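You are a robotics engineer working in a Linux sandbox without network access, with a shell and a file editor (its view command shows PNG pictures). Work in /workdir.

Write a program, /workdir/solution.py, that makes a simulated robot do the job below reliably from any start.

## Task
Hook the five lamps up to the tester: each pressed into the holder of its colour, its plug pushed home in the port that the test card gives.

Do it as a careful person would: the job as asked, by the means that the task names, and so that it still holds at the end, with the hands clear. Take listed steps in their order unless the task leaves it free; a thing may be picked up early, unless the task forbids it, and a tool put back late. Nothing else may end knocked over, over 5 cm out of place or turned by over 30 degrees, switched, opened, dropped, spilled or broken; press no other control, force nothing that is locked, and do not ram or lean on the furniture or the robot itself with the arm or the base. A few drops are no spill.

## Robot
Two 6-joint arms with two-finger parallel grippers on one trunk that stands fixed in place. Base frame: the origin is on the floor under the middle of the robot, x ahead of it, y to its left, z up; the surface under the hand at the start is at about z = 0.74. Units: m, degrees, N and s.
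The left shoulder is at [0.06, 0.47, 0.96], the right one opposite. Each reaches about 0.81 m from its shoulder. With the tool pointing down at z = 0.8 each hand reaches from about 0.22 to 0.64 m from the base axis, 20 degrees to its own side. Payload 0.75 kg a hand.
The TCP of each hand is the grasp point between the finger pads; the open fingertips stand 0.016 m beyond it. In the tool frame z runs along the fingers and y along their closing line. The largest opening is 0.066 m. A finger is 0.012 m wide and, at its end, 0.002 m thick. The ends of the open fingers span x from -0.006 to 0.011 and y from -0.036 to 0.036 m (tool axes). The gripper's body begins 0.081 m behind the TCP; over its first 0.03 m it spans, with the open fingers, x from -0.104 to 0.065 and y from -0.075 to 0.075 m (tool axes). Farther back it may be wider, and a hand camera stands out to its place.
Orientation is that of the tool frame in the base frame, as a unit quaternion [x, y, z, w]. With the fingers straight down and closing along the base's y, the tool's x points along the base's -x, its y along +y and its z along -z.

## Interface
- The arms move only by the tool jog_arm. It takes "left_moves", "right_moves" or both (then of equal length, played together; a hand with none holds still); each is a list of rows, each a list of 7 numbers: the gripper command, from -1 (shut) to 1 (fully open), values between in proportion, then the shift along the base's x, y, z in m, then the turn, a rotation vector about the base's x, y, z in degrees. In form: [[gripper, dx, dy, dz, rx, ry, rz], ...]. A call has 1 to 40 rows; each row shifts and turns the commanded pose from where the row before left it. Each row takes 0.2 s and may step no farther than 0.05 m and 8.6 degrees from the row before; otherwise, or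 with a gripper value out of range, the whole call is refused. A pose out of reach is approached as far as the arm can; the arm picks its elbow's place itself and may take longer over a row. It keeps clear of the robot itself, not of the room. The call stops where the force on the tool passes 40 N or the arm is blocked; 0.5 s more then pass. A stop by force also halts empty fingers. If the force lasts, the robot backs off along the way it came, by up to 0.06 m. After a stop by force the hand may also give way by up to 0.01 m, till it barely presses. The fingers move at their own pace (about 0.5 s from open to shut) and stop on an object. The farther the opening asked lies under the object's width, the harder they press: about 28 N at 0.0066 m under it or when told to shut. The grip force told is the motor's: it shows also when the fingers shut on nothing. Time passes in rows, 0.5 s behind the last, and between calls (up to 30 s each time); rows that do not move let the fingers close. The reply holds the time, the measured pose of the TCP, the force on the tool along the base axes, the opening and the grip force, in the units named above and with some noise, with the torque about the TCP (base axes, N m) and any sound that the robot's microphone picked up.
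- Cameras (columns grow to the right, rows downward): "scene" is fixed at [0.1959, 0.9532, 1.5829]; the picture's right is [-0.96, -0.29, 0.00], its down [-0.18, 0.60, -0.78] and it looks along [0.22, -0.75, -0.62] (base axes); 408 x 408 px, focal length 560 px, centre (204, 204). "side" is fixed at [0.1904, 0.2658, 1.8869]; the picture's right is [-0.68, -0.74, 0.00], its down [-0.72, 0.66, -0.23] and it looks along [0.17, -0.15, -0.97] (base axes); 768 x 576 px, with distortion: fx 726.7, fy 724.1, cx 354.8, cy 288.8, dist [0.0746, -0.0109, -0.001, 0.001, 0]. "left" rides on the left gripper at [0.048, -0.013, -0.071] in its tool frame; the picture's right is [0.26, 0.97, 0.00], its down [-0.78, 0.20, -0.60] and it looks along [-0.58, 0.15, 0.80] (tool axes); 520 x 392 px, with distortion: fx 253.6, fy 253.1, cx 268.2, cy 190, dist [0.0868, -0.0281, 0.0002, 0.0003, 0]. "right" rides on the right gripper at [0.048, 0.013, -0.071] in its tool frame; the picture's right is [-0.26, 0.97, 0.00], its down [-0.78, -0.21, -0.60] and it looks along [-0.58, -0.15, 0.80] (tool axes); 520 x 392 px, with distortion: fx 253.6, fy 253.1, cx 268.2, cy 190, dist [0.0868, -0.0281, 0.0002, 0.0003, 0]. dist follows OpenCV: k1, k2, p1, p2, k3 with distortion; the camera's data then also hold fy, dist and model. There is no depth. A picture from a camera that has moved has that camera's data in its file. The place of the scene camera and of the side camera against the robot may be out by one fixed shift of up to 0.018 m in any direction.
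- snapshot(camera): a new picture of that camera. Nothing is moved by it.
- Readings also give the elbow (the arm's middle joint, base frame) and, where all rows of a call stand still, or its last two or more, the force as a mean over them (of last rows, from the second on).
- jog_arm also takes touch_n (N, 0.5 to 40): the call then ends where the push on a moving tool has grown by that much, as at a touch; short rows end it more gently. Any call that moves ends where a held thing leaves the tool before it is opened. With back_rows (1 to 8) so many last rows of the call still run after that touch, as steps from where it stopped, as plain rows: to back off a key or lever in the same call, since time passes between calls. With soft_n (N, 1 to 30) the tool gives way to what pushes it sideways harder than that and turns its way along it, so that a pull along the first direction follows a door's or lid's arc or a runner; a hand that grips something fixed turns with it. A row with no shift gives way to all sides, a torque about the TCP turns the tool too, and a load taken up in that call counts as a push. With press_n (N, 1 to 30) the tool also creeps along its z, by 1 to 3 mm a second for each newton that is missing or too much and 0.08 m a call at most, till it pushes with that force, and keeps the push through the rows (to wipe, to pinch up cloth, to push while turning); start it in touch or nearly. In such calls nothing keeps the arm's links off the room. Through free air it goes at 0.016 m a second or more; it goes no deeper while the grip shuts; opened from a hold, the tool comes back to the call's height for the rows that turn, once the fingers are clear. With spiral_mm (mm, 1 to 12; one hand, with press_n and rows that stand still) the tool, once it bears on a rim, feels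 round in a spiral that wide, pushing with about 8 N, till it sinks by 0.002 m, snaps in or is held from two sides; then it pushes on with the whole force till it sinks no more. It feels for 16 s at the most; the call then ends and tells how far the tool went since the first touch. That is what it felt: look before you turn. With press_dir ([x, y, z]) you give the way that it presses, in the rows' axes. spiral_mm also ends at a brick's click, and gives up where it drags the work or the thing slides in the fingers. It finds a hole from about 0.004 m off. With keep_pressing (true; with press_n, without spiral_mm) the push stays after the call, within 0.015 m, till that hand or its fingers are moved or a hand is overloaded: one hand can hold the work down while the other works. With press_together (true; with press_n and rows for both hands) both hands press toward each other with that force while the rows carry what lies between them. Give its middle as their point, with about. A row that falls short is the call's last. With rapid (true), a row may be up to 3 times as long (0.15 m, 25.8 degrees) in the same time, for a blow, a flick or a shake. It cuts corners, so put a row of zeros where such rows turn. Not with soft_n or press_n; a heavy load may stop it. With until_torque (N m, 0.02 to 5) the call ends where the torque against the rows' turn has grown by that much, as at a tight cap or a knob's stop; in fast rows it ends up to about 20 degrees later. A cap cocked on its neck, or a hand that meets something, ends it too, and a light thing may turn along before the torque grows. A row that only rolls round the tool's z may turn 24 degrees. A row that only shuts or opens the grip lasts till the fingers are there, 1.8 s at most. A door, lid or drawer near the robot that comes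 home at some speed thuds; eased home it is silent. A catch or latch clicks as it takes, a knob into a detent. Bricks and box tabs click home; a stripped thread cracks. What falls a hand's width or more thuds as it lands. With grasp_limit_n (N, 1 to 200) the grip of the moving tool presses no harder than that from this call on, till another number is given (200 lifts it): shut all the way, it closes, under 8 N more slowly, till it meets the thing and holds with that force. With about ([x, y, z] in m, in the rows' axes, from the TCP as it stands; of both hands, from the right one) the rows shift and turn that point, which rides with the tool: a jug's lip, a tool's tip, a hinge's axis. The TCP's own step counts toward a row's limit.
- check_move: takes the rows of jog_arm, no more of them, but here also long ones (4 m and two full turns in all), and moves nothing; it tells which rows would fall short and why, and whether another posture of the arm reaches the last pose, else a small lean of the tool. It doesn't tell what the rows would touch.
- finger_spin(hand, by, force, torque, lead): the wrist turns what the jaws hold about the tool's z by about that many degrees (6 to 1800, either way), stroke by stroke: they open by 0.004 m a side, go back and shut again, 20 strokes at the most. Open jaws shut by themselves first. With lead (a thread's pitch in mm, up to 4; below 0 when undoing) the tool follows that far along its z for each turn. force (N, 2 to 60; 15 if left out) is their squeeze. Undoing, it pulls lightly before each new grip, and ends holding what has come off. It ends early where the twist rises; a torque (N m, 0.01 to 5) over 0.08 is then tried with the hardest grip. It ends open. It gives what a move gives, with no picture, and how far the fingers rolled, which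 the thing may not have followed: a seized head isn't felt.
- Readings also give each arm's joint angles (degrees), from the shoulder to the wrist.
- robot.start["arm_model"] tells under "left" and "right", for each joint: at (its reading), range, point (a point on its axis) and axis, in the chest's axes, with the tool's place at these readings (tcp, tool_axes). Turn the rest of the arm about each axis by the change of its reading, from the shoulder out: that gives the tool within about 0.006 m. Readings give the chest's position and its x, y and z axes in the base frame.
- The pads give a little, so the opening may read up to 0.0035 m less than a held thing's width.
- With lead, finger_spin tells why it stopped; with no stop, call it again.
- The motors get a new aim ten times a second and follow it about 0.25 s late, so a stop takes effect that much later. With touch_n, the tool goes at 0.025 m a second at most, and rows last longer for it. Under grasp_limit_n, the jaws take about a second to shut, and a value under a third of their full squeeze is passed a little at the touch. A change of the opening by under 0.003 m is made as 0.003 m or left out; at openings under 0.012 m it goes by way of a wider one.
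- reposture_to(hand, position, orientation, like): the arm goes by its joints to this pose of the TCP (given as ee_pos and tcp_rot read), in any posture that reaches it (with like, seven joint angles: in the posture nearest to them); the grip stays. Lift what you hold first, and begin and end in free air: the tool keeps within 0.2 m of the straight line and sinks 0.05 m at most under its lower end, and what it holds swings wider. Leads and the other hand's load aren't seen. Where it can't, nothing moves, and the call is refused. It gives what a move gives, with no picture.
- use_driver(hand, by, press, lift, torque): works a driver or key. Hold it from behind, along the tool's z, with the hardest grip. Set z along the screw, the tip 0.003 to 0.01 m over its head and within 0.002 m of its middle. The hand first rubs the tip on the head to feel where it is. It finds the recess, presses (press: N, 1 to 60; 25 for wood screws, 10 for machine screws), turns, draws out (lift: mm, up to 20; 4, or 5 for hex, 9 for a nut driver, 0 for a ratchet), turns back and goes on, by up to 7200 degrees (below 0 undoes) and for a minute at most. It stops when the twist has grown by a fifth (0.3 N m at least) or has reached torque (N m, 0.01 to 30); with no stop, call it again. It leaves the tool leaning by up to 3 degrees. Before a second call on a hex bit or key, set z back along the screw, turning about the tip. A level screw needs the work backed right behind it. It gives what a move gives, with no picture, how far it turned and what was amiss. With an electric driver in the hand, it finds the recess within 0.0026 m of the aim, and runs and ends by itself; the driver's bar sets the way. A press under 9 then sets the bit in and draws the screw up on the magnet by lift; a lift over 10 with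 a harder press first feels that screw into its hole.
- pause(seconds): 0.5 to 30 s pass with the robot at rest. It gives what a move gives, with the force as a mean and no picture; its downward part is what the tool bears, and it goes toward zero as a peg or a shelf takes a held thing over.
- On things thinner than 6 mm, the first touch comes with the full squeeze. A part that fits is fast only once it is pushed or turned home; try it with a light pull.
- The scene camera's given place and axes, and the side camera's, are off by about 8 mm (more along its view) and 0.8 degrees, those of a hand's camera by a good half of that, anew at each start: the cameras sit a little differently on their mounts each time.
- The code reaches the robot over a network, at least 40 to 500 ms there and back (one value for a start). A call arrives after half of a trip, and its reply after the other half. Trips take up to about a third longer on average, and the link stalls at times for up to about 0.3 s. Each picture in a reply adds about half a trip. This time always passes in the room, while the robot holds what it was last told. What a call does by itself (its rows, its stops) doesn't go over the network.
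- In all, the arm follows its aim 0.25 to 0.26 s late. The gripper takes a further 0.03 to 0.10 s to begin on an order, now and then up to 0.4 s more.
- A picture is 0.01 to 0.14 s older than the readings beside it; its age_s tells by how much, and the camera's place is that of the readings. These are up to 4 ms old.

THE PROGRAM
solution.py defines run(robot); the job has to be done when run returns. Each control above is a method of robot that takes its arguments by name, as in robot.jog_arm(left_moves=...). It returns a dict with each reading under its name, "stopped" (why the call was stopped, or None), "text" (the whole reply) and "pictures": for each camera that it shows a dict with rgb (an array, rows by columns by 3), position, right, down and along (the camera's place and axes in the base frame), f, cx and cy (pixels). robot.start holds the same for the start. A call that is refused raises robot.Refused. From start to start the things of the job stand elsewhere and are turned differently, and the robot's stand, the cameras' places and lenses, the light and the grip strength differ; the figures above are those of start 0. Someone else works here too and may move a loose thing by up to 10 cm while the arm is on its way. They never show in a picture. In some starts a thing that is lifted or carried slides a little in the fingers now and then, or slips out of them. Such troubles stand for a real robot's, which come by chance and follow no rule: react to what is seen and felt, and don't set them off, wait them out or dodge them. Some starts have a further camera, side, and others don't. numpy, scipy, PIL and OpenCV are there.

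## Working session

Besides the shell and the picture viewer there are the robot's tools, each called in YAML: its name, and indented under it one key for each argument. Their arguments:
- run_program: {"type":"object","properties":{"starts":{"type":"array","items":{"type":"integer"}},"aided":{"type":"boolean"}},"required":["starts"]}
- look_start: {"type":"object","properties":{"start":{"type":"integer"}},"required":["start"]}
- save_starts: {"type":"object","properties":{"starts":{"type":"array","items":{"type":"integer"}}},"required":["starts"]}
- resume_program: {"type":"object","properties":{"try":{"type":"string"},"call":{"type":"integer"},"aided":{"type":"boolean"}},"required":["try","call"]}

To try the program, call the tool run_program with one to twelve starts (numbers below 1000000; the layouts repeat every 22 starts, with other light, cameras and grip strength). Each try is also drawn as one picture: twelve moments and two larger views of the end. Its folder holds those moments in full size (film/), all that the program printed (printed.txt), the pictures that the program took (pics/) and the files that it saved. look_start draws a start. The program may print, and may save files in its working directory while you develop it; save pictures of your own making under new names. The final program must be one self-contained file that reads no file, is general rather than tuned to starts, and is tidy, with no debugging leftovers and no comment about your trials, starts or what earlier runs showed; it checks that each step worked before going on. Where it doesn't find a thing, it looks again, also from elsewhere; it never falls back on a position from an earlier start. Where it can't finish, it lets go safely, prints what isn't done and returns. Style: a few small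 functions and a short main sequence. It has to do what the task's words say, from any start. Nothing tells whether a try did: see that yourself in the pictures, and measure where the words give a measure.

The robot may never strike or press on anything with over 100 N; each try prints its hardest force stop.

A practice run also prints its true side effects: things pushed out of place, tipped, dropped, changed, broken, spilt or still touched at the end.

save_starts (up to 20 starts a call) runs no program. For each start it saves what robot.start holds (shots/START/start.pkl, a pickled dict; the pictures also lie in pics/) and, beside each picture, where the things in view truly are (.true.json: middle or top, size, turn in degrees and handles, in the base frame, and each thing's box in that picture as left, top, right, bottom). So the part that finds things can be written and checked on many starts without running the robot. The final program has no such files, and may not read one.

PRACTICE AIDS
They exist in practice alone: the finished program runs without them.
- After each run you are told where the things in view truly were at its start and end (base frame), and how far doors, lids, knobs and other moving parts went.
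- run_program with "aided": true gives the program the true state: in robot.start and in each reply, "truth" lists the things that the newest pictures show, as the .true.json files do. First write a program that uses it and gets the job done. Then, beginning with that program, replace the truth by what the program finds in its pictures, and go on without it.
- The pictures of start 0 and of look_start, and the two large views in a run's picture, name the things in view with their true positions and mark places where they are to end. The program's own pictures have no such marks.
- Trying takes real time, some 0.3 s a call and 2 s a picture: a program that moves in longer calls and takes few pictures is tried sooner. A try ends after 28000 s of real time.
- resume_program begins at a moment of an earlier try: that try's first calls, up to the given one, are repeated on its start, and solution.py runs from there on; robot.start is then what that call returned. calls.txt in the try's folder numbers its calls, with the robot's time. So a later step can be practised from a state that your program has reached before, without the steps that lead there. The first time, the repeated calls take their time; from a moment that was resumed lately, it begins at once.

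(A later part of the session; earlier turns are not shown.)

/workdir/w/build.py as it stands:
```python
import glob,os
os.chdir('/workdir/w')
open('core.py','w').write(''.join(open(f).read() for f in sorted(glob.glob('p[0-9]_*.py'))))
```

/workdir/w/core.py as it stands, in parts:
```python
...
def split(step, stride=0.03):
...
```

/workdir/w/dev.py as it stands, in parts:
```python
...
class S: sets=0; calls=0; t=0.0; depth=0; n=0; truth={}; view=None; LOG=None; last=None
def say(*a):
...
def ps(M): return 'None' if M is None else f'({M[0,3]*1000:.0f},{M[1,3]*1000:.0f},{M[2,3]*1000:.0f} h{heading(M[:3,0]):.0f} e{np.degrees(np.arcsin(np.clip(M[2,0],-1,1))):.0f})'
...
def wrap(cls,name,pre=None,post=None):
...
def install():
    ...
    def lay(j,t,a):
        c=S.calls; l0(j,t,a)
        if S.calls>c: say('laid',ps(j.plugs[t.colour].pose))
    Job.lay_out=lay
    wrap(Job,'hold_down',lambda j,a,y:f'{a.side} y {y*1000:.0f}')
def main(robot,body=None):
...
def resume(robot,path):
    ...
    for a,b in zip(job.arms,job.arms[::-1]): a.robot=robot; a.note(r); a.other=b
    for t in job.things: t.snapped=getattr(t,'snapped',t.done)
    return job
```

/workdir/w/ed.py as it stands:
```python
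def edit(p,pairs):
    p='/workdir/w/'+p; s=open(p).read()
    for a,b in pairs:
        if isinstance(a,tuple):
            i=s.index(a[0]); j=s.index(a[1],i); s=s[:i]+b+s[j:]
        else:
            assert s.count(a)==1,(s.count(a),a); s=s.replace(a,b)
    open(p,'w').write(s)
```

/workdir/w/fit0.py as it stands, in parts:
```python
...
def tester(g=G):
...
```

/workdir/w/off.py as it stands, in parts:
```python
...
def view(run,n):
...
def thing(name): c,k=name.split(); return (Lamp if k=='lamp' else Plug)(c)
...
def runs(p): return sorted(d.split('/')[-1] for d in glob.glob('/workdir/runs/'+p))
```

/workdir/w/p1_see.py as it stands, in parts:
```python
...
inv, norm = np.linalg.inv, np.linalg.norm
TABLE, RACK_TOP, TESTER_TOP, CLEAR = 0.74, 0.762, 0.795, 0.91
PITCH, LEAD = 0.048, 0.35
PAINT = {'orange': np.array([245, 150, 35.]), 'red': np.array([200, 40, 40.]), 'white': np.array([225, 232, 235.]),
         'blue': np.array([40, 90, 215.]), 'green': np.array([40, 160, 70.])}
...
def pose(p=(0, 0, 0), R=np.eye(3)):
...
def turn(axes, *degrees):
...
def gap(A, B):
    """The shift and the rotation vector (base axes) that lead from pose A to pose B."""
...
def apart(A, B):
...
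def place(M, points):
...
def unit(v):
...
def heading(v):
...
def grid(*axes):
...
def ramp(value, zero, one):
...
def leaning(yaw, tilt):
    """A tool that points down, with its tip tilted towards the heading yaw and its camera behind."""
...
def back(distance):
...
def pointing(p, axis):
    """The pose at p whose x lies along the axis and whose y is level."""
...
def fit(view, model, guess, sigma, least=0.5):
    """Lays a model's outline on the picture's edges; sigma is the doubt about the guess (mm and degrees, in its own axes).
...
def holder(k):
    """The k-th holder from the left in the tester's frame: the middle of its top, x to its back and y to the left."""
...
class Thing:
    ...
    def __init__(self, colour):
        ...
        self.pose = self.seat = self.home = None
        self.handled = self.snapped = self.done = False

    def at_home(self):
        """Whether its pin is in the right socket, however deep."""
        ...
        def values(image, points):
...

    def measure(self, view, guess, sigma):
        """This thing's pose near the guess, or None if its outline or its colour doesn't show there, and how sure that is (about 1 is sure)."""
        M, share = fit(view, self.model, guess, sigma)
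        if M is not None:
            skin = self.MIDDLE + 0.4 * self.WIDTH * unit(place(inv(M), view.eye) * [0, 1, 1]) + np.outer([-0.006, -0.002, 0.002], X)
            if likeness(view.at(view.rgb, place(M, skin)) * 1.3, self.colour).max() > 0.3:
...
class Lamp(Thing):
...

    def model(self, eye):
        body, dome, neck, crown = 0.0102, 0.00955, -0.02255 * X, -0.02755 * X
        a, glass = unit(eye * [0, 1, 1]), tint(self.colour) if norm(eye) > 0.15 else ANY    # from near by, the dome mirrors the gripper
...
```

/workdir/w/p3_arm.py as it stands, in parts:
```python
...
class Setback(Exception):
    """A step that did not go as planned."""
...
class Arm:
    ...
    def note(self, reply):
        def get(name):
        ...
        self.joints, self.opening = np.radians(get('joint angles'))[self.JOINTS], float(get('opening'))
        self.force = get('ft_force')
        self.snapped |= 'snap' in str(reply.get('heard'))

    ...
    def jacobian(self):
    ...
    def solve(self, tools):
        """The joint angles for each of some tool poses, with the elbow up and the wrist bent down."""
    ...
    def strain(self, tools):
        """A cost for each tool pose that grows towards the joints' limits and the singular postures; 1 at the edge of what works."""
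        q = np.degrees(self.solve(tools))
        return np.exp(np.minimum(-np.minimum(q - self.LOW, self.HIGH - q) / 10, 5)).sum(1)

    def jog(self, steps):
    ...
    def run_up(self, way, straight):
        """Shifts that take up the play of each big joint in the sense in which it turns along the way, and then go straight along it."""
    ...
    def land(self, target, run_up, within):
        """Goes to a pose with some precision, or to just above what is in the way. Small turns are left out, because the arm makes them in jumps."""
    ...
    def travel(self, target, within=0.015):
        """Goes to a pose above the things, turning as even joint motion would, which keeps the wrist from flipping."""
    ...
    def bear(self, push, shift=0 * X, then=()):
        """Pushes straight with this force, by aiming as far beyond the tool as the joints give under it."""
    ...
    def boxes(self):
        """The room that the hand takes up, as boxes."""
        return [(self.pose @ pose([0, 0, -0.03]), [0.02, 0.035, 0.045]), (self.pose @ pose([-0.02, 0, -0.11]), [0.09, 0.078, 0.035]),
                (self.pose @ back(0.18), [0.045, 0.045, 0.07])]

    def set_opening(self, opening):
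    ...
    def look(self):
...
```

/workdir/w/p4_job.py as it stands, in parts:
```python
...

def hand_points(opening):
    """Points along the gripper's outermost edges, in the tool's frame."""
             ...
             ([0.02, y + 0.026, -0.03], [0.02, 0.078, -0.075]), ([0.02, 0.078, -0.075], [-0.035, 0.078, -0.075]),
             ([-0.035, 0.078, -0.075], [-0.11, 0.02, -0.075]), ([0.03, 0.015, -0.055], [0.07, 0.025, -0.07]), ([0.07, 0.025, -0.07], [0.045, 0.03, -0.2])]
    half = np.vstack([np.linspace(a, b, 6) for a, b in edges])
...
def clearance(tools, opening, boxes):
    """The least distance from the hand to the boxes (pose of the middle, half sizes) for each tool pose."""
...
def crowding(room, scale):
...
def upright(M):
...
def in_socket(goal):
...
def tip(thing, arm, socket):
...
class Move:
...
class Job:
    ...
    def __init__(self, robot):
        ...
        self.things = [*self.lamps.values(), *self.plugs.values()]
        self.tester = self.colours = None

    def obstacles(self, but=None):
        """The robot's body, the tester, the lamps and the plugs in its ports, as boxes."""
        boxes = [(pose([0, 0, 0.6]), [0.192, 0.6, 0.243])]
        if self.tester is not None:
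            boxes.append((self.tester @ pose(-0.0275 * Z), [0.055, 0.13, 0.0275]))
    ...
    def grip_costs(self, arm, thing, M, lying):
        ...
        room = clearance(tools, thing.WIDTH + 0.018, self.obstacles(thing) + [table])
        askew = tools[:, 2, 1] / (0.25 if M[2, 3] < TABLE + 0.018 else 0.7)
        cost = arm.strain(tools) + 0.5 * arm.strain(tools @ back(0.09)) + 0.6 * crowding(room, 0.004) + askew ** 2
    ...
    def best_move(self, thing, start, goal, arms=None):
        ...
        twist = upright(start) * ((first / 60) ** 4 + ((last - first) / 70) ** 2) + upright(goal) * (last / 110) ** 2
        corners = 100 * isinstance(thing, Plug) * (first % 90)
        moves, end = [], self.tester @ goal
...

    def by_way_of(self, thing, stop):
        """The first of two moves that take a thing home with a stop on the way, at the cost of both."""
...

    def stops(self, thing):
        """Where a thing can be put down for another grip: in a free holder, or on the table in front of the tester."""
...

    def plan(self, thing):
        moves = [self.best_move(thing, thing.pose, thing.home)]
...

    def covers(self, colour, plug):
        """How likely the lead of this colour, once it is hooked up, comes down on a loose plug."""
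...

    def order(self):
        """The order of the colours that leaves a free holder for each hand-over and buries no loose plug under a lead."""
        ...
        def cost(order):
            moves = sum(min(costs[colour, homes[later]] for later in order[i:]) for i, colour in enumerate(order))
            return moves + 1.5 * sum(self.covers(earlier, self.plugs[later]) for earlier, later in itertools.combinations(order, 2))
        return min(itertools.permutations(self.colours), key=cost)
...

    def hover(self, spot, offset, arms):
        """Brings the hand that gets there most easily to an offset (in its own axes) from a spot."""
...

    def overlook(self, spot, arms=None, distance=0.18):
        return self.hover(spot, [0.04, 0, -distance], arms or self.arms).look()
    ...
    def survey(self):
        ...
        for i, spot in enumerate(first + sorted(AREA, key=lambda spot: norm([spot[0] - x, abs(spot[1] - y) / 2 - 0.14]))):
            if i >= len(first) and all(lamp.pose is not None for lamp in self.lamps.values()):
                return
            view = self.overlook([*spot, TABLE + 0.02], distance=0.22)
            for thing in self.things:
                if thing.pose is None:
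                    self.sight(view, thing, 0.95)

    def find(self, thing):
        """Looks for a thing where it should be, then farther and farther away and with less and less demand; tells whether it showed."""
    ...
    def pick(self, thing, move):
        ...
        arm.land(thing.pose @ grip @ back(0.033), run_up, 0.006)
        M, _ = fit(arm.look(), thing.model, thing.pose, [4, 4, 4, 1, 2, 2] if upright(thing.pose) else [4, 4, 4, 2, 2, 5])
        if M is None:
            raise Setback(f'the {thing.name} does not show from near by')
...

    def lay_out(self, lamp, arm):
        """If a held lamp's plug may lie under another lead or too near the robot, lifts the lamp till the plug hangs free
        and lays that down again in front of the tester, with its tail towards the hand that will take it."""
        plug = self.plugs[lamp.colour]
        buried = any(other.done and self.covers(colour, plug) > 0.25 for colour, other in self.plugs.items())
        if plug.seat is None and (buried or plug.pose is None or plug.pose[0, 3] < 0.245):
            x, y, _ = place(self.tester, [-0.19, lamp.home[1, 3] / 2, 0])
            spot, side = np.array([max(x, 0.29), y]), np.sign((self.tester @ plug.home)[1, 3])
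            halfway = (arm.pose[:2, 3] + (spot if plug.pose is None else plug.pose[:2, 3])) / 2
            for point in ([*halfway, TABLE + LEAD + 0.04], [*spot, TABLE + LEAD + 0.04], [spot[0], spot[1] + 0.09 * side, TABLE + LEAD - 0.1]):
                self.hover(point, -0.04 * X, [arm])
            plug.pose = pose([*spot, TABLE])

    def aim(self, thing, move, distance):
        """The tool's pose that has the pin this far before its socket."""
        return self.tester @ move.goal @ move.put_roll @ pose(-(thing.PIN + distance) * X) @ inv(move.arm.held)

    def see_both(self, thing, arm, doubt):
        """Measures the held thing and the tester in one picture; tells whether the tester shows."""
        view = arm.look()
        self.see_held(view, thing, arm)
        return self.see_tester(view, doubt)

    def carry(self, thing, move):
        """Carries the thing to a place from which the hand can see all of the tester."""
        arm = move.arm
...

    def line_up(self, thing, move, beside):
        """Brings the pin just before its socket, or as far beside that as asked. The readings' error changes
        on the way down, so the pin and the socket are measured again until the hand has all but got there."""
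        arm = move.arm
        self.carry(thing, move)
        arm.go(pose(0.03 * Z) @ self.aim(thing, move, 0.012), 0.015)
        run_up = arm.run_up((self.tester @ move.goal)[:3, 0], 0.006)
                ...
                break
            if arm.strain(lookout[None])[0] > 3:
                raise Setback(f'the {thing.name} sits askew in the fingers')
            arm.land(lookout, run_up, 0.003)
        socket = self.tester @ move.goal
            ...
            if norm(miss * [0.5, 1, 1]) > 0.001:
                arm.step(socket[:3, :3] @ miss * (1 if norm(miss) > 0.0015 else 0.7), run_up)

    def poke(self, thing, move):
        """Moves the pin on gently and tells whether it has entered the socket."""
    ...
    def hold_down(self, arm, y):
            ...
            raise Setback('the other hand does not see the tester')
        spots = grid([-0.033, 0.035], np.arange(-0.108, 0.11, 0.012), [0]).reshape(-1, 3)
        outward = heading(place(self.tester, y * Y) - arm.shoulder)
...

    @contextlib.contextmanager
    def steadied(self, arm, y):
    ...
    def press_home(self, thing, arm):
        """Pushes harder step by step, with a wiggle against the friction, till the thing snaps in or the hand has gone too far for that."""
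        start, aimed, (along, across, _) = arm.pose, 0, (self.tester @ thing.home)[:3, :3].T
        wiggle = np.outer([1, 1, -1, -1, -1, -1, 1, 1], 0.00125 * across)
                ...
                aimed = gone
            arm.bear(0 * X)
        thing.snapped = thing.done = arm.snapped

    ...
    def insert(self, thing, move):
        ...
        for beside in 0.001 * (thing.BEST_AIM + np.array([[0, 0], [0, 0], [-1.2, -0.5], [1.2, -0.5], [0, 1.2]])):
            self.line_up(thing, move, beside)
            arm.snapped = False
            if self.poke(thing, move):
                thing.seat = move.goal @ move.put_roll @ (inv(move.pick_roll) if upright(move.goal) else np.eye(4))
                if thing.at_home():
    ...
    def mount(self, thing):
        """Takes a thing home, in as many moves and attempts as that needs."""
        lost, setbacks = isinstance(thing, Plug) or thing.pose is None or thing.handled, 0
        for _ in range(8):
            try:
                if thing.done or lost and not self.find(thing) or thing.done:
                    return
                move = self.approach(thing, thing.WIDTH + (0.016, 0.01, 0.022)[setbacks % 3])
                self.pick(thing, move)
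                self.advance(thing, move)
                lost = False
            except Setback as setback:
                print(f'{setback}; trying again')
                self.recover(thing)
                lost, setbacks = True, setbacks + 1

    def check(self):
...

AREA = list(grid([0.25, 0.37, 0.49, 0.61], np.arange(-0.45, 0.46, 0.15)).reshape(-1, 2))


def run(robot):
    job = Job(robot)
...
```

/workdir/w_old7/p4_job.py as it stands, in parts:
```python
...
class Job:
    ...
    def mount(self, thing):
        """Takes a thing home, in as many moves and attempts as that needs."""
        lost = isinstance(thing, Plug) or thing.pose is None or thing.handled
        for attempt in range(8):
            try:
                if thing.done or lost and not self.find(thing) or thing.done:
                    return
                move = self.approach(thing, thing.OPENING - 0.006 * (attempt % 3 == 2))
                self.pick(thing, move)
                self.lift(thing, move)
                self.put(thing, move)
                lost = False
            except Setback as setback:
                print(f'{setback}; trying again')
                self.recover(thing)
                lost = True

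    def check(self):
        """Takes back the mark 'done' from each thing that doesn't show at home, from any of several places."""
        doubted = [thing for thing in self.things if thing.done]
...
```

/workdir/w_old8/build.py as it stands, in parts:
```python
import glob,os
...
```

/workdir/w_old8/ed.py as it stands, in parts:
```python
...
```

```bash
cd /workdir/w; cat > e1.py <<'E'
from ed import edit
edit('p1_see.py',[
("""        self.handled = self.snapped = self.done = False
""","""        self.handled = self.snapped = self.done = False
        self.failures = []
"""),
("""    def measure(self, view, guess, sigma):""","""    def locate(self, view, guess, sigma):
        return fit(view, self.model, guess, sigma)

    def measure(self, view, guess, sigma):"""),
("""        M, share = fit(view, self.model, guess, sigma)
        if M is not None:
            skin""","""        M, share = self.locate(view, guess, sigma)
        if M is not None:
            skin"""),
("""    def model(self, eye):
        half, rounding""","""    def locate(self, view, guess, sigma):
        \"\"\"A loose plug may lie on an edge or stand on its nose, which shows only from near by. Its roll is left out, as the fingers undo it.\"\"\"
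        M, share = super().locate(view, guess, sigma)
        if sigma[1] < 2:
            return M, share
        pitch = -np.degrees(np.arcsin(guess[2, 0]))
        for pitch, roll in itertools.product((pitch, 30 * (pitch < 15)), (0, 45)) if apart(view.camera, guess) < 0.25 else ():
            if share < 0.82:
                attitude = pose(place(guess, self.MIDDLE)) @ turn('ZYX', heading(guess[:3, 0]), pitch, roll) @ pose(-self.MIDDLE)
                M, share = max((M, share), super().locate(view, attitude, [4, 4, 5, 8, 6, 8]), key=lambda item: item[1] + 0.03 * (item[0] is M))
        return M if M is None else pointing(M[:3, 3], M[:3, 0]), share

    def model(self, eye):
        half, rounding"""),
])
edit('p3_arm.py',[
("""        return np.exp(np.minimum(-np.minimum(q - self.LOW, self.HIGH - q) / 10, 5)).sum(1)
""","""        beyond = np.minimum(np.maximum(self.LOW - q, q - self.HIGH), 40)
        return (np.exp(beyond / 10) + (np.maximum(beyond, 0) / 4) ** 2).sum(1)

    def stiffness(self, way):
        \"\"\"How much the force reading grows as the aim shifts this way while the joints stick (N/m).\"\"\"
        J = self.jacobian()
        return norm(np.linalg.solve(J.T, np.linalg.solve(J, np.r_[way, 0, 0, 0]) / self.GIVE)[:3])
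"""),
("""        \"\"\"The room that the hand takes up, as boxes.\"\"\"
        return [(self.pose @ pose([0, 0, -0.03]), [0.02, 0.035, 0.045]), (self.pose @ pose([-0.02, 0, -0.11]), [0.09, 0.078, 0.035]),
                (self.pose @ back(0.18), [0.045, 0.045, 0.07])]
""","""        \"\"\"The room that the hand and the forearm take up, as boxes.\"\"\"
        wrist = place(self.pose, -0.2 * Z)
        forearm = pointing((wrist + self.elbow) / 2, unit(wrist - self.elbow)), [norm(wrist - self.elbow) / 2, 0.045, 0.045]
        return [(self.pose @ pose([0, 0, -0.03]), [0.02, 0.035, 0.045]), (self.pose @ pose([-0.02, 0, -0.11]), [0.09, 0.078, 0.035]),
                (self.pose @ back(0.18), [0.045, 0.045, 0.07]), forearm]
"""),
("""        self.force = get('ft_force')
""","""        self.force, self.elbow = get('ft_force'), get('elbow')
"""),
])
edit('p4_job.py',[
("""([0.07, 0.025, -0.07], [0.045, 0.03, -0.2])]""","""([0.07, 0.025, -0.07], [0.045, 0.03, -0.2]),
             ([-0.02, 0.078, -0.12], [-0.03, 0.045, -0.23])]"""),
("""        boxes = [(pose([0, 0, 0.6]), [0.192, 0.6, 0.243])]
""","""        boxes = [BODY]
"""),
("""def hand_points(opening):""","""BODY = pose([0, 0, 0.6]), [0.192, 0.6, 0.243]
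AREA = list(grid([0.25, 0.37, 0.49, 0.61], np.arange(-0.45, 0.46, 0.15)).reshape(-1, 2))


def hand_points(opening):"""),
("""AREA = list(grid([0.25, 0.37, 0.49, 0.61], np.arange(-0.45, 0.46, 0.15)).reshape(-1, 2))


def run""","""def run"""),
("""        askew = tools""","""        room = np.minimum(room, clearance(tools @ back(0.06), 0.03, [BODY]))
        askew = tools"""),
(("""        corners = 100""","""    def by_way_of"""),
"""        corners = isinstance(thing, Plug) * 0.3 * (((first + 45) % 90 - 45) / 10) ** 2
        moves, end = [], self.tester @ goal
        for arm in arms or self.arms:
            pick, put = (self.grip_costs(arm, thing, M, not upright(start)) for M in (start, end))
            lever = in_socket(goal) * abs(np.cross(end[:3, 3] - arm.shoulder, end[:3, 0])[2])
            failed = np.array([sum(0.5 + 0.5 * (abs(move.angle - angle) < 8) for move in thing.failures if move.arm is arm) for angle in thing.ANGLES])
            cost = pick[:, :, None] + put[:, None] + liking + failed[:, None, None] + twist + corners + crowding(0.62 - lever, 0.05)
            a, i, j = np.unravel_index(cost.argmin(), cost.shape)
            moves.append(Move(cost.min(), arm, goal, list(thing.ANGLES)[a], self.ROLLS[i], self.ROLLS[j]))
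        return min(moves, key=lambda move: move.cost)

"""),
(("""    def stops(self""","""    def plan("""),
"""    def free_holders(self, thing):
        taken = [lamp.seat for lamp in self.lamps.values() if lamp.seat is not None]
        return [holder(k) for k in range(5) if isinstance(thing, Lamp) and all(apart(holder(k), seat) > 0.01 for seat in taken)]

    def stops(self, thing):
        \"\"\"Where a thing can be put down for another grip: in a free holder, or on the table in front of the tester.\"\"\"
        spots = [pose([x, y, thing.WIDTH / 2 - 0.055]) for x in (-0.14, -0.2) for y in (0, -0.08, 0.08, -0.16, 0.16)]
        spots.sort(key=lambda spot: self.unfit(thing, self.tester @ spot) + abs(spot[1, 3]))
        return self.free_holders(thing) + [spot @ turn('Z', yaw) for spot in spots[:4] for yaw in (-50, 0, 50) if not upright(thing.pose)]

"""),
(("""    def covers(""","""    def order("""),
"""    def covers(self, colour, M):
        \"\"\"How likely the lead of this colour, once it is hooked up, comes down on a loose thing at pose M.\"\"\"
        if M is None:
            return 0.5
        x, y, _ = place(inv(self.tester), M[:3, 3])
        ends = sorted(things[colour].home[1, 3] for things in (self.lamps, self.plugs))
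        return ramp(x, -0.28, -0.19) * ramp(abs(y - np.clip(y, *ends)), 0.1, 0.04)

    def unfit(self, thing, M):
        \"\"\"The cost of a loose thing lying at pose M: among the hooked-up leads, near the robot, or beyond its lead's reach.\"\"\"
        buried = max((self.covers(colour, M) for colour, plug in self.plugs.items() if plug.seat is not None), default=0)
        far = isinstance(thing, Plug) * crowding(LEAD - apart(self.tester @ self.lamps[thing.colour].home, M), 0.015)
        return 3 * buried + crowding(M[0, 3] - 0.235, 0.02) + far

"""),
("self.covers(earlier, self.plugs[later])","self.covers(earlier, self.plugs[later].pose)"),
(("""    def hover(""","""    def overlook("""),
"""    def perch(self, spot, offset, arms):
        \"\"\"The easiest way for a hand to stand at an offset (in its own axes) from a spot: the cost, the hand and its pose.\"\"\"
        leans = grid(np.arange(-75, 76, 15), np.arange(0, 51, 10)).reshape(-1, 2)
        tools = np.array([pose(spot) @ leaning(*lean) @ pose(offset) for lean in leans])
        liking = norm((leans - [0, 12]) / [60, 35], axis=1) ** 2
        arm, costs = min(((arm, self.effort(arm, tools, 0.066) + liking) for arm in arms), key=lambda item: item[1].min())
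        return costs.min(), arm, tools[costs.argmin()]

    def hover(self, spot, offset, arms):
        _, arm, tool = self.perch(spot, offset, arms)
        if arm.held is None:
            arm.grip = 1.0
        self.use(arm).travel(tool, 0.03)
        return arm

"""),
("""        M, _ = fit(arm.look(), thing.model, thing.pose, [4, 4, 4, 1, 2, 2] if upright(thing.pose) else [4, 4, 4, 2, 2, 5])
""","""        M, _ = thing.locate(arm.look(), thing.pose, [4, 4, 4, 1, 2, 2] if upright(thing.pose) else [4, 4, 4, 2, 2, 5])
"""),
(("""    def lay_out(""","""    def aim("""),
"""    def lay_out(self, lamp, arm):
        \"\"\"If a held lamp's plug would end up in a bad place, lifts the lamp till the plug hangs free, and lays that
        down in a better one. The lamp's way to its holder then draws the lead straight, with the plug pointing away.\"\"\"
        plug, home, high = self.plugs[lamp.colour], (self.tester @ lamp.home)[:3, 3], TABLE + LEAD + 0.04

        def trailing(way, length=TRAIL):
            return pointing(np.r_[home[:2] + length * unit(way[:2]), TABLE + 0.006], np.r_[unit(way[:2]), 0])

        def cost(M):
            return self.unfit(plug, M) + min(self.best_move(plug, M, plug.home).cost, 3.5) + crowding(0.38 - M[0, 3], 0.03)
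        if plug.seat is not None:
            return
        ways = [turn('Z', yaw)[:3, 0] for yaw in range(110, 251, 10)]
        costs = [cost(trailing(way)) + self.perch([*trailing(way, DROP)[:2, 3], high], -0.04 * X, [arm])[0] / 3 for way in ways]
        if plug.pose is not None:
            plug.pose = plug.pose if norm(plug.pose[:2, 3] - home[:2]) < TRAIL else trailing(plug.pose[:3, 3] - home)
        if plug.pose is None or cost(plug.pose) > min(costs) + 0.6:
            way = ways[np.argmin(costs)]
            spot = trailing(way, DROP)[:2, 3]
            halfway = (arm.pose[:2, 3] + (spot if plug.pose is None else plug.pose[:2, 3])) / 2
            for point in ([*halfway, high], [*spot, high], [*spot, high - 0.06], [*trailing(way, DROP - 0.15)[:2, 3], high - 0.11]):
                self.hover(point, -0.04 * X, [arm])
            plug.pose = trailing(way)

"""),
("""    def line_up(self, thing, move, beside):
        \"\"\"Brings the pin just before its socket, or as far beside that as asked. The readings' error changes
        on the way down, so the pin and the socket are measured again until the hand has all but got there.\"\"\"
        arm = move.arm
        self.carry(thing, move)
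""","""    def reconsider(self, thing, move):
        \"\"\"Suits the roll at the socket to the way the thing sits in the fingers; a lamp that can't get there goes to another holder.\"\"\"
        options = list(itertools.product([move.goal] + self.free_holders(thing), range(-60, 61, 10)))
        tools = np.array([self.tester @ goal @ move.put_roll @ turn('X', roll) @ pose(-0.025 * X) @ inv(move.arm.held) for goal, roll in options])
        costs = self.effort(move.arm, tools, thing.WIDTH, thing, 0.004) + [(roll / 30) ** 2 + 3 * (goal is not move.goal) for goal, roll in options]
        if costs.min() > 8:
            raise Setback(f'the {thing.name} sits askew in the fingers')
        goal, roll = options[costs.argmin()]
        move.goal, move.put_roll = goal, move.put_roll @ turn('X', roll)

    def line_up(self, thing, move, beside):
        \"\"\"Brings the pin just before its socket, or as far beside that as asked; tells whether the arm gets there. The readings'
        error changes on the way down, so the pin and the socket are measured again until the hand has all but got there.\"\"\"
        arm = move.arm
        self.carry(thing, move)
        self.reconsider(thing, move)
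"""),
("""            if arm.strain(lookout[None])[0] > 3:
                raise Setback(f'the {thing.name} sits askew in the fingers')
""","""            if arm.strain(lookout[None])[0] > 5:
                return False
"""),
("""                arm.step(socket[:3, :3] @ miss * (1 if norm(miss) > 0.0015 else 0.7), run_up)
""","""                arm.step(socket[:3, :3] @ miss * (1 if norm(miss) > 0.0015 else 0.7), run_up)
        return True
"""),
("""            self.line_up(thing, move, beside)
            arm.snapped = False
            if self.poke(thing, move):
""","""            arm.snapped = False
            if self.line_up(thing, move, beside) and self.poke(thing, move):
"""),
(("""        spots = grid([-0.033, 0.035]""","""    @contextlib"""),
"""        spots = grid([-0.035, 0.035], np.arange(-0.108, 0.11, 0.012), [0]).reshape(-1, 3)
        outward = heading(place(self.tester, y * Y) - arm.shoulder)
        leans = [leaning(outward + yaw, tilt) @ turn('Z', roll) @ back(0.017) for yaw, tilt, roll in grid([-20, 0, 20], [15, 25, 35, 45, 55], [-80, -40, 0, 40, 80]).reshape(-1, 3)]
        tools = np.array([pose(spot + 0.012 * Z) @ leans for spot in place(self.tester, spots)]).reshape(-1, 4, 4)
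        costs = arm.strain(tools) + crowding(clearance(tools, 0, self.obstacles()), 0.005) + crowding(clearance(inv(self.tester) @ tools, 0, busy) - 0.02, 0.008)
        choice = np.argmin(costs + np.repeat(abs(spots[:, 1] - y) * (8 + 200 * abs(y)) + 0.2 * (spots[:, 0] < 0), len(leans)))
        if costs[choice] > 5:
            raise Setback('the other hand cannot reach the tester')
        arm.grip = -1.0
        arm.travel(pose(0.03 * Z) @ tools[choice])
        if arm.land(tools[choice], arm.run_up(-Z, 0.006), 0.004) < 0.012:
            arm.bear(-7 * Z, -0.012 * Z)
            for _ in range(3):
                if norm(arm.force) < 27:
                    arm.bear(arm.push - min((32 - norm(arm.force)) / 1.5, 6) * Z)

"""),
(("""        start, aimed, (along""","""            arm.bear(0 * X)
        thing.snapped"""),
"""        socket, start, aimed = self.tester @ thing.home, arm.pose, 0
        along, across, _ = socket[:3, :3].T
        wiggle = np.outer([1, 1, -1, -1, -1, -1, 1, 1], min(0.00125, 5 / arm.stiffness(across)) * across)
        with contextlib.nullcontext() if arm.snapped or upright(thing.home) else self.steadied(arm.other, thing.home[1, 3]), contextlib.suppress(Setback):
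            for step in range(11):
                if arm.snapped or tip(thing, arm, socket)[0] > 1.3 * thing.PIN:
                    break
                gone = np.clip(gap(start, arm.pose)[:3] @ along, aimed, thing.PIN / 2.5)
                more = np.clip((36 - norm(arm.force)) / 3, 0, 2.3) * (norm(arm.push) < 25)
                arm.bear(arm.push + more * unit(along - 0.25 * Z), (gone - aimed) * along, wiggle if step > 1 else ())
                aimed = gone
"""),
("""        lost, setbacks = isinstance(thing, Plug) or thing.pose is None or thing.handled, 0
        for _ in range(8):
            try:
                if thing.done or lost and not self.find(thing) or thing.done:
                    return
                move = self.approach(thing, thing.WIDTH + (0.016, 0.01, 0.022)[setbacks % 3])
                self.pick(thing, move)
                self.advance(thing, move)
                lost = False
            except Setback as setback:
                print(f'{setback}; trying again')
                self.recover(thing)
                lost, setbacks = True, setbacks + 1
""","""        lost = isinstance(thing, Plug) or thing.pose is None or thing.handled
        for _ in range(8):
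            move = None
            try:
                if thing.done or lost and not self.find(thing) or thing.done:
                    return
                move = self.approach(thing, thing.WIDTH + (0.016, 0.01, 0.022)[len(thing.failures) % 3])
                self.pick(thing, move)
                self.advance(thing, move)
                lost = False
            except Setback as setback:
                print(f'{setback}; trying again')
                self.recover(thing)
                lost = True
            if move and (lost or thing.at_home()):
                thing.failures = thing.failures[-3:] + [move]
"""),
])
edit('p1_see.py',[("PITCH, LEAD = 0.048, 0.35\n","PITCH, LEAD, TRAIL, DROP = 0.048, 0.35, 0.29, 0.32\n")])
E
python3 e1.py && python3 build.py && python3 lint.py
```

```text
finger_model unused {'eye'}
read_digits unused {'middle'}
unknown attrs set()
never used set()
1309 lines, longest 180
```

```bash
cd /workdir/w; cat > e2.py <<'E'
from ed import edit
edit('p1_see.py',[("        if sigma[1] < 2:\n","        if self.seat is not None:\n")])
edit('p4_job.py',[
(" + crowding(0.38 - M[0, 3], 0.03)\n","\n"),
("""        costs = [cost(trailing(way)) + self.perch([*trailing(way, DROP)[:2, 3], high], -0.04 * X, [arm])[0] / 3 for way in ways]
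""","""        aside = [crowding(0.26 - abs(trailing(way)[1, 3] - self.tester[1, 3]), 0.035) for way in ways]
        costs = np.add(aside, [cost(trailing(way)) + self.perch([*trailing(way, DROP)[:2, 3], high], -0.04 * X, [arm])[0] / 3 for way in ways])
"""),
])
edit('dev.py',[("for t in job.things: t.snapped=getattr(t,'snapped',t.done)","for t in job.things: t.failures=getattr(t,'failures',[])")])
E
python3 e2.py && python3 build.py; cat > t68.py <<'E'
from off import *
import inspect
for run in runs(sys.argv[1]):
    out=run[9:]+': '
    for l in open(f'/workdir/runs/{run}/log.txt'):
        if 'mount ==' in l and l.strip().endswith('lamp'):
            c=int(l[:4]); col=l.split()[-2]
            job=pickle.load(open(f'/workdir/runs/{run}/state_{c}.pkl','rb'))
            for t in job.things: t.failures=[]
            lamp=job.lamps[col]; plug=job.plugs[col]
            if lamp.pose is None: continue
            m=job.plan(lamp)
            if m.goal is not lamp.home: m=job.best_move(lamp,job.tester@m.goal,lamp.home)
            H=[]; job.hover=lambda p,*a:H.append(p); t0=time.time()
            job.lay_out(lamp,m.arm); dt=time.time()-t0
            b=job.best_move(plug,plug.pose,plug.home)
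            out+=f"{col[0]}{m.arm.side[0].upper()}{'*' if H else ' '}({plug.pose[0,3]*100:.0f},{plug.pose[1,3]*100:.0f} h{heading(plug.pose[:3,0]):.0f}) u{job.unfit(plug,plug.pose):.1f} {b.arm.side[0].upper()}{b.cost:.1f}/{b.angle}; "
    print(out,f'{dt:.0f}s')
E
python3 t68.py '034*'
```

```text
0: oL (42,4 h-83) u0.0 L1.2/25; rR*(25,-0 h-160) u0.5 L0.8/25;  3s
11: gR (29,4 h130) u0.1 R0.7/30; oL (34,-7 h-99) u0.8 L2.8/20; rR*(36,-32 h-110) u0.0 R1.2/20; wL (26,11 h135) u0.3 R2.2/25; bR*(30,8 h130) u0.1 R1.4/25;  4s
13: oL (34,-3 h-89) u0.0 L1.2/25; gL (29,8 h-88) u3.1 L1.5/25; rR*(35,-25 h-110) u0.0 R3.1/20;  3s
16: rR (25,-1 h93) u0.5 R4.4/25; gL*(32,20 h110) u0.7 L2.3/20; oL (34,2 h-93) u3.0 L9.0/20; bR*(33,23 h110) u0.0 L1.7/20; wL (25,23 h-94) u0.6 L5.9/25;  4s
17: oL (33,5 h-85) u0.0 L1.3/30; rR*(26,-9 h-140) u0.3 L1.2/30; wL*(23,-9 h-150) u1.1 R1.4/25; bR (22,-10 h-162) u1.9 R2.1/25; gL*(23,6 h160) u2.2 R1.5/25;  4s
2: gR*(30,-8 h150) u0.1 R0.6/25; rR*(43,-37 h-110) u0.0 R0.8/25; wR (29,1 h147) u0.4 R1.1/20; oL*(24,-0 h170) u0.8 R0.8/25; bR*(26,-15 h170) u0.5 R0.6/25;  4s
4: gR (33,-1 h128) u0.0 R0.7/25; rR*(38,-37 h-110) u0.0 R0.9/25; wR (29,6 h133) u0.1 R1.1/25; oL*(22,9 h150) u1.7 R1.7/25; bR*(29,-8 h160) u0.1 R0.8/20;  4s
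5: oL (32,-2 h-94) u0.0 L1.1/25; rR*(33,-25 h-110) u0.0 R2.6/20;  3s
6: rR (34,-4 h77) u0.0 R2.3/25; oL (38,-9 h-72) u0.0 L1.4/30; gR*(26,3 h140) u0.6 R0.8/25; bR*(25,5 h150) u0.5 L1.7/20; wL*(26,4 h160) u0.3 R1.4/25;  5s
7: oL (34,-1 h-82) u0.0 L1.0/25; gL*(39,20 h110) u0.9 L1.9/20; wL*(23,12 h160) u1.2 L1.9/25; bR*(24,7 h160) u1.2 L1.1/25;  4s
8: rR (30,-13 h90) u0.0 R1.3/30; gR (29,3 h130) u3.1 R0.6/30; oL (32,-9 h-95) u3.0 L2.1/25; bR*(28,8 h130) u1.3 R1.1/30; wL (26,11 h135) u0.3 R1.8/30;  5s
9: gR*(26,-1 h150) u0.3 R0.7/25; oL (38,2 h-102) u0.4 L1.1/30; rR*(26,7 h160) u0.3 L1.4/20; wL*(24,-0 h170) u0.6 R0.9/25;  4s
```

```bash
cd /workdir/w; cat > e3.py <<'E'
from ed import edit
edit('p4_job.py',[
("""        self.tester = self.colours = None
""","""        self.tester = self.colours = self.racks = None
"""),
("""            if i >= len(first) and all(lamp.pose is not None for lamp in self.lamps.values()):
                return
""","""            if i >= len(first) and all(lamp.pose is not None for lamp in self.lamps.values()):
                break
"""),
("""                    self.sight(view, thing, 0.95)
""","""                    self.sight(view, thing, 0.95)
        self.racks = np.array([lamp.pose[:2, 3] for lamp in self.lamps.values() if lamp.pose is not None] + [[x, y - 0.15], [x, y + 0.15]])
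"""),
("""lying at pose M: among the hooked-up leads, near the robot, or beyond its lead's reach.\"\"\"
""","""lying at pose M: among the hooked-up leads, beyond its lead's reach, near the robot,
        by the racks, or farther to the side than those, where the table may end.\"\"\"
"""),
("""        return 3 * buried + crowding(M[0, 3] - 0.235, 0.02) + far
""","""        x, y, _ = M[:3, 3]
        room = [x - 0.245, norm(self.racks - [x, y], axis=1).min() - 0.06, y - self.racks[:, 1].min(), self.racks[:, 1].max() - y]
        return 3 * buried + far + crowding(np.array(room), 0.02).sum()
"""),
(("        aside = [","        if plug.pose is not None:"),"""        costs = [cost(trailing(way)) + self.perch([*trailing(way, DROP)[:2, 3], high], -0.04 * X, [arm])[0] / 3 for way in ways]
"""),
("range(110, 251, 10)","range(100, 261, 10)"),
])
edit('t68.py',[("            lamp=job.lamps[col]; plug","            j0=j0 or job; job.racks=np.array([l.pose[:2,3] for l in j0.lamps.values() if l.pose is not None])\n            lamp=job.lamps[col]; plug"),("    out=run[9:]+': '","    out=run[9:]+': '; j0=None")])
E
python3 e3.py && python3 build.py; python3 t68.py '034*'
```

```text
0: oL (42,4 h-83) u0.0 L1.2/25; rR*(28,-5 h-150) u0.4 L1.2/25;  4s
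11: gR (29,4 h130) u0.1 R0.7/30; oL (34,-7 h-99) u0.8 L2.8/20; rR*(36,-32 h-110) u0.5 R1.2/20; wL (26,11 h135) u0.5 R2.2/25; bR*(30,8 h130) u0.1 R1.4/25;  4s
13: oL (34,-3 h-89) u0.0 L1.2/25; gL*(37,17 h100) u1.3 L1.7/20; rR*(40,-27 h-100) u0.4 R2.6/20;  4s
16: rR*(37,-22 h-100) u1.0 R2.2/20; gL*(37,21 h100) u0.2 L1.4/20; oL*(36,-17 h-100) u1.2 R1.4/20; bR*(38,24 h100) u0.1 L1.1/20; wL*(38,31 h100) u0.6 L2.1/25;  5s
17: oL (33,5 h-85) u0.0 L1.3/30; rR*(26,-9 h-140) u0.6 L1.2/30; wL*(39,33 h110) u0.3 L1.9/25; bR*(28,-19 h-140) u0.4 R3.8/25; gL*(45,24 h100) u1.3 L1.6/20;  4s
2: gR*(30,-8 h150) u0.1 R0.6/25; rR*(26,-0 h160) u0.5 R0.8/25; wR (29,1 h147) u0.5 R1.1/20; oL*(25,4 h160) u0.7 R1.3/20; bR*(26,-15 h170) u0.7 R0.6/25;  5s
4: gR (33,-1 h128) u0.0 R0.7/25; rR*(38,-37 h-110) u0.6 R0.9/25; wR (29,6 h133) u0.1 R1.1/25; oL*(25,13 h140) u0.7 R2.4/25; bR*(29,-8 h160) u0.2 R0.8/20;  5s
5: oL (32,-2 h-94) u0.0 L1.1/25; rR*(38,-27 h-100) u1.0 R2.0/20;  4s
6: rR (34,-4 h77) u0.0 R2.3/25; oL (38,-9 h-72) u0.0 L1.4/30; gR*(26,3 h140) u0.8 R0.8/25; bR*(25,5 h150) u0.9 L1.7/20; wL*(26,4 h160) u0.5 R1.4/25;  5s
7: oL (34,-1 h-82) u0.0 L1.0/25; gL*(39,20 h110) u1.2 L1.9/20; wL*(36,27 h120) u0.2 L2.7/25; bR*(24,7 h160) u1.8 L1.1/25;  4s
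8: rR (30,-13 h90) u0.1 R1.3/30; gR (29,3 h130) u3.2 R0.6/30; oL*(41,-29 h-100) u0.6 R1.0/20; bR*(28,8 h130) u1.3 R1.1/30; wL (26,11 h135) u0.4 R1.8/30;  5s
9: gR*(26,-1 h150) u0.4 R0.7/25; oL (38,2 h-102) u0.4 L1.1/30; rR*(26,7 h160) u0.4 L1.4/20; wL*(26,5 h160) u0.5 R1.4/20;  4s
```

```bash
cd /workdir/w; cat > e4.py <<'E'
from ed import edit
edit('p4_job.py',[("ways = [turn('Z', yaw)[:3, 0] for yaw in range(100, 261, 10)]","ways = [(self.tester @ turn('Z', yaw))[:3, 0] for yaw in range(105, 256, 10)]")])
edit('dev.py',[("""        if S.calls>c: say('laid',ps(j.plugs[t.colour].pose))
""","""        say('laid' if S.calls>c else 'left',ps(j.plugs[t.colour].pose))
"""),
("""    wrap(Job,'hold_down'""","""    r0=Job.reconsider
    def rec(j,t,m):
        g,r=m.goal,m.put_roll; r0(j,t,m)
        if g is not m.goal or abs(r-m.put_roll).max()>.01: say('reconsider',mv(m))
    Job.reconsider=rec
    wrap(Job,'hold_down'""")])
E
python3 e4.py && python3 build.py && python3 lint.py; cat > ../solution.py <<'E'
import sys; sys.path.insert(0,'/workdir/w')
import dev
def run(robot): dev.main(robot)
E
```

```text
finger_model unused {'eye'}
read_digits unused {'middle'}
unknown attrs set()
never used set()
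1313 lines, longest 180
```

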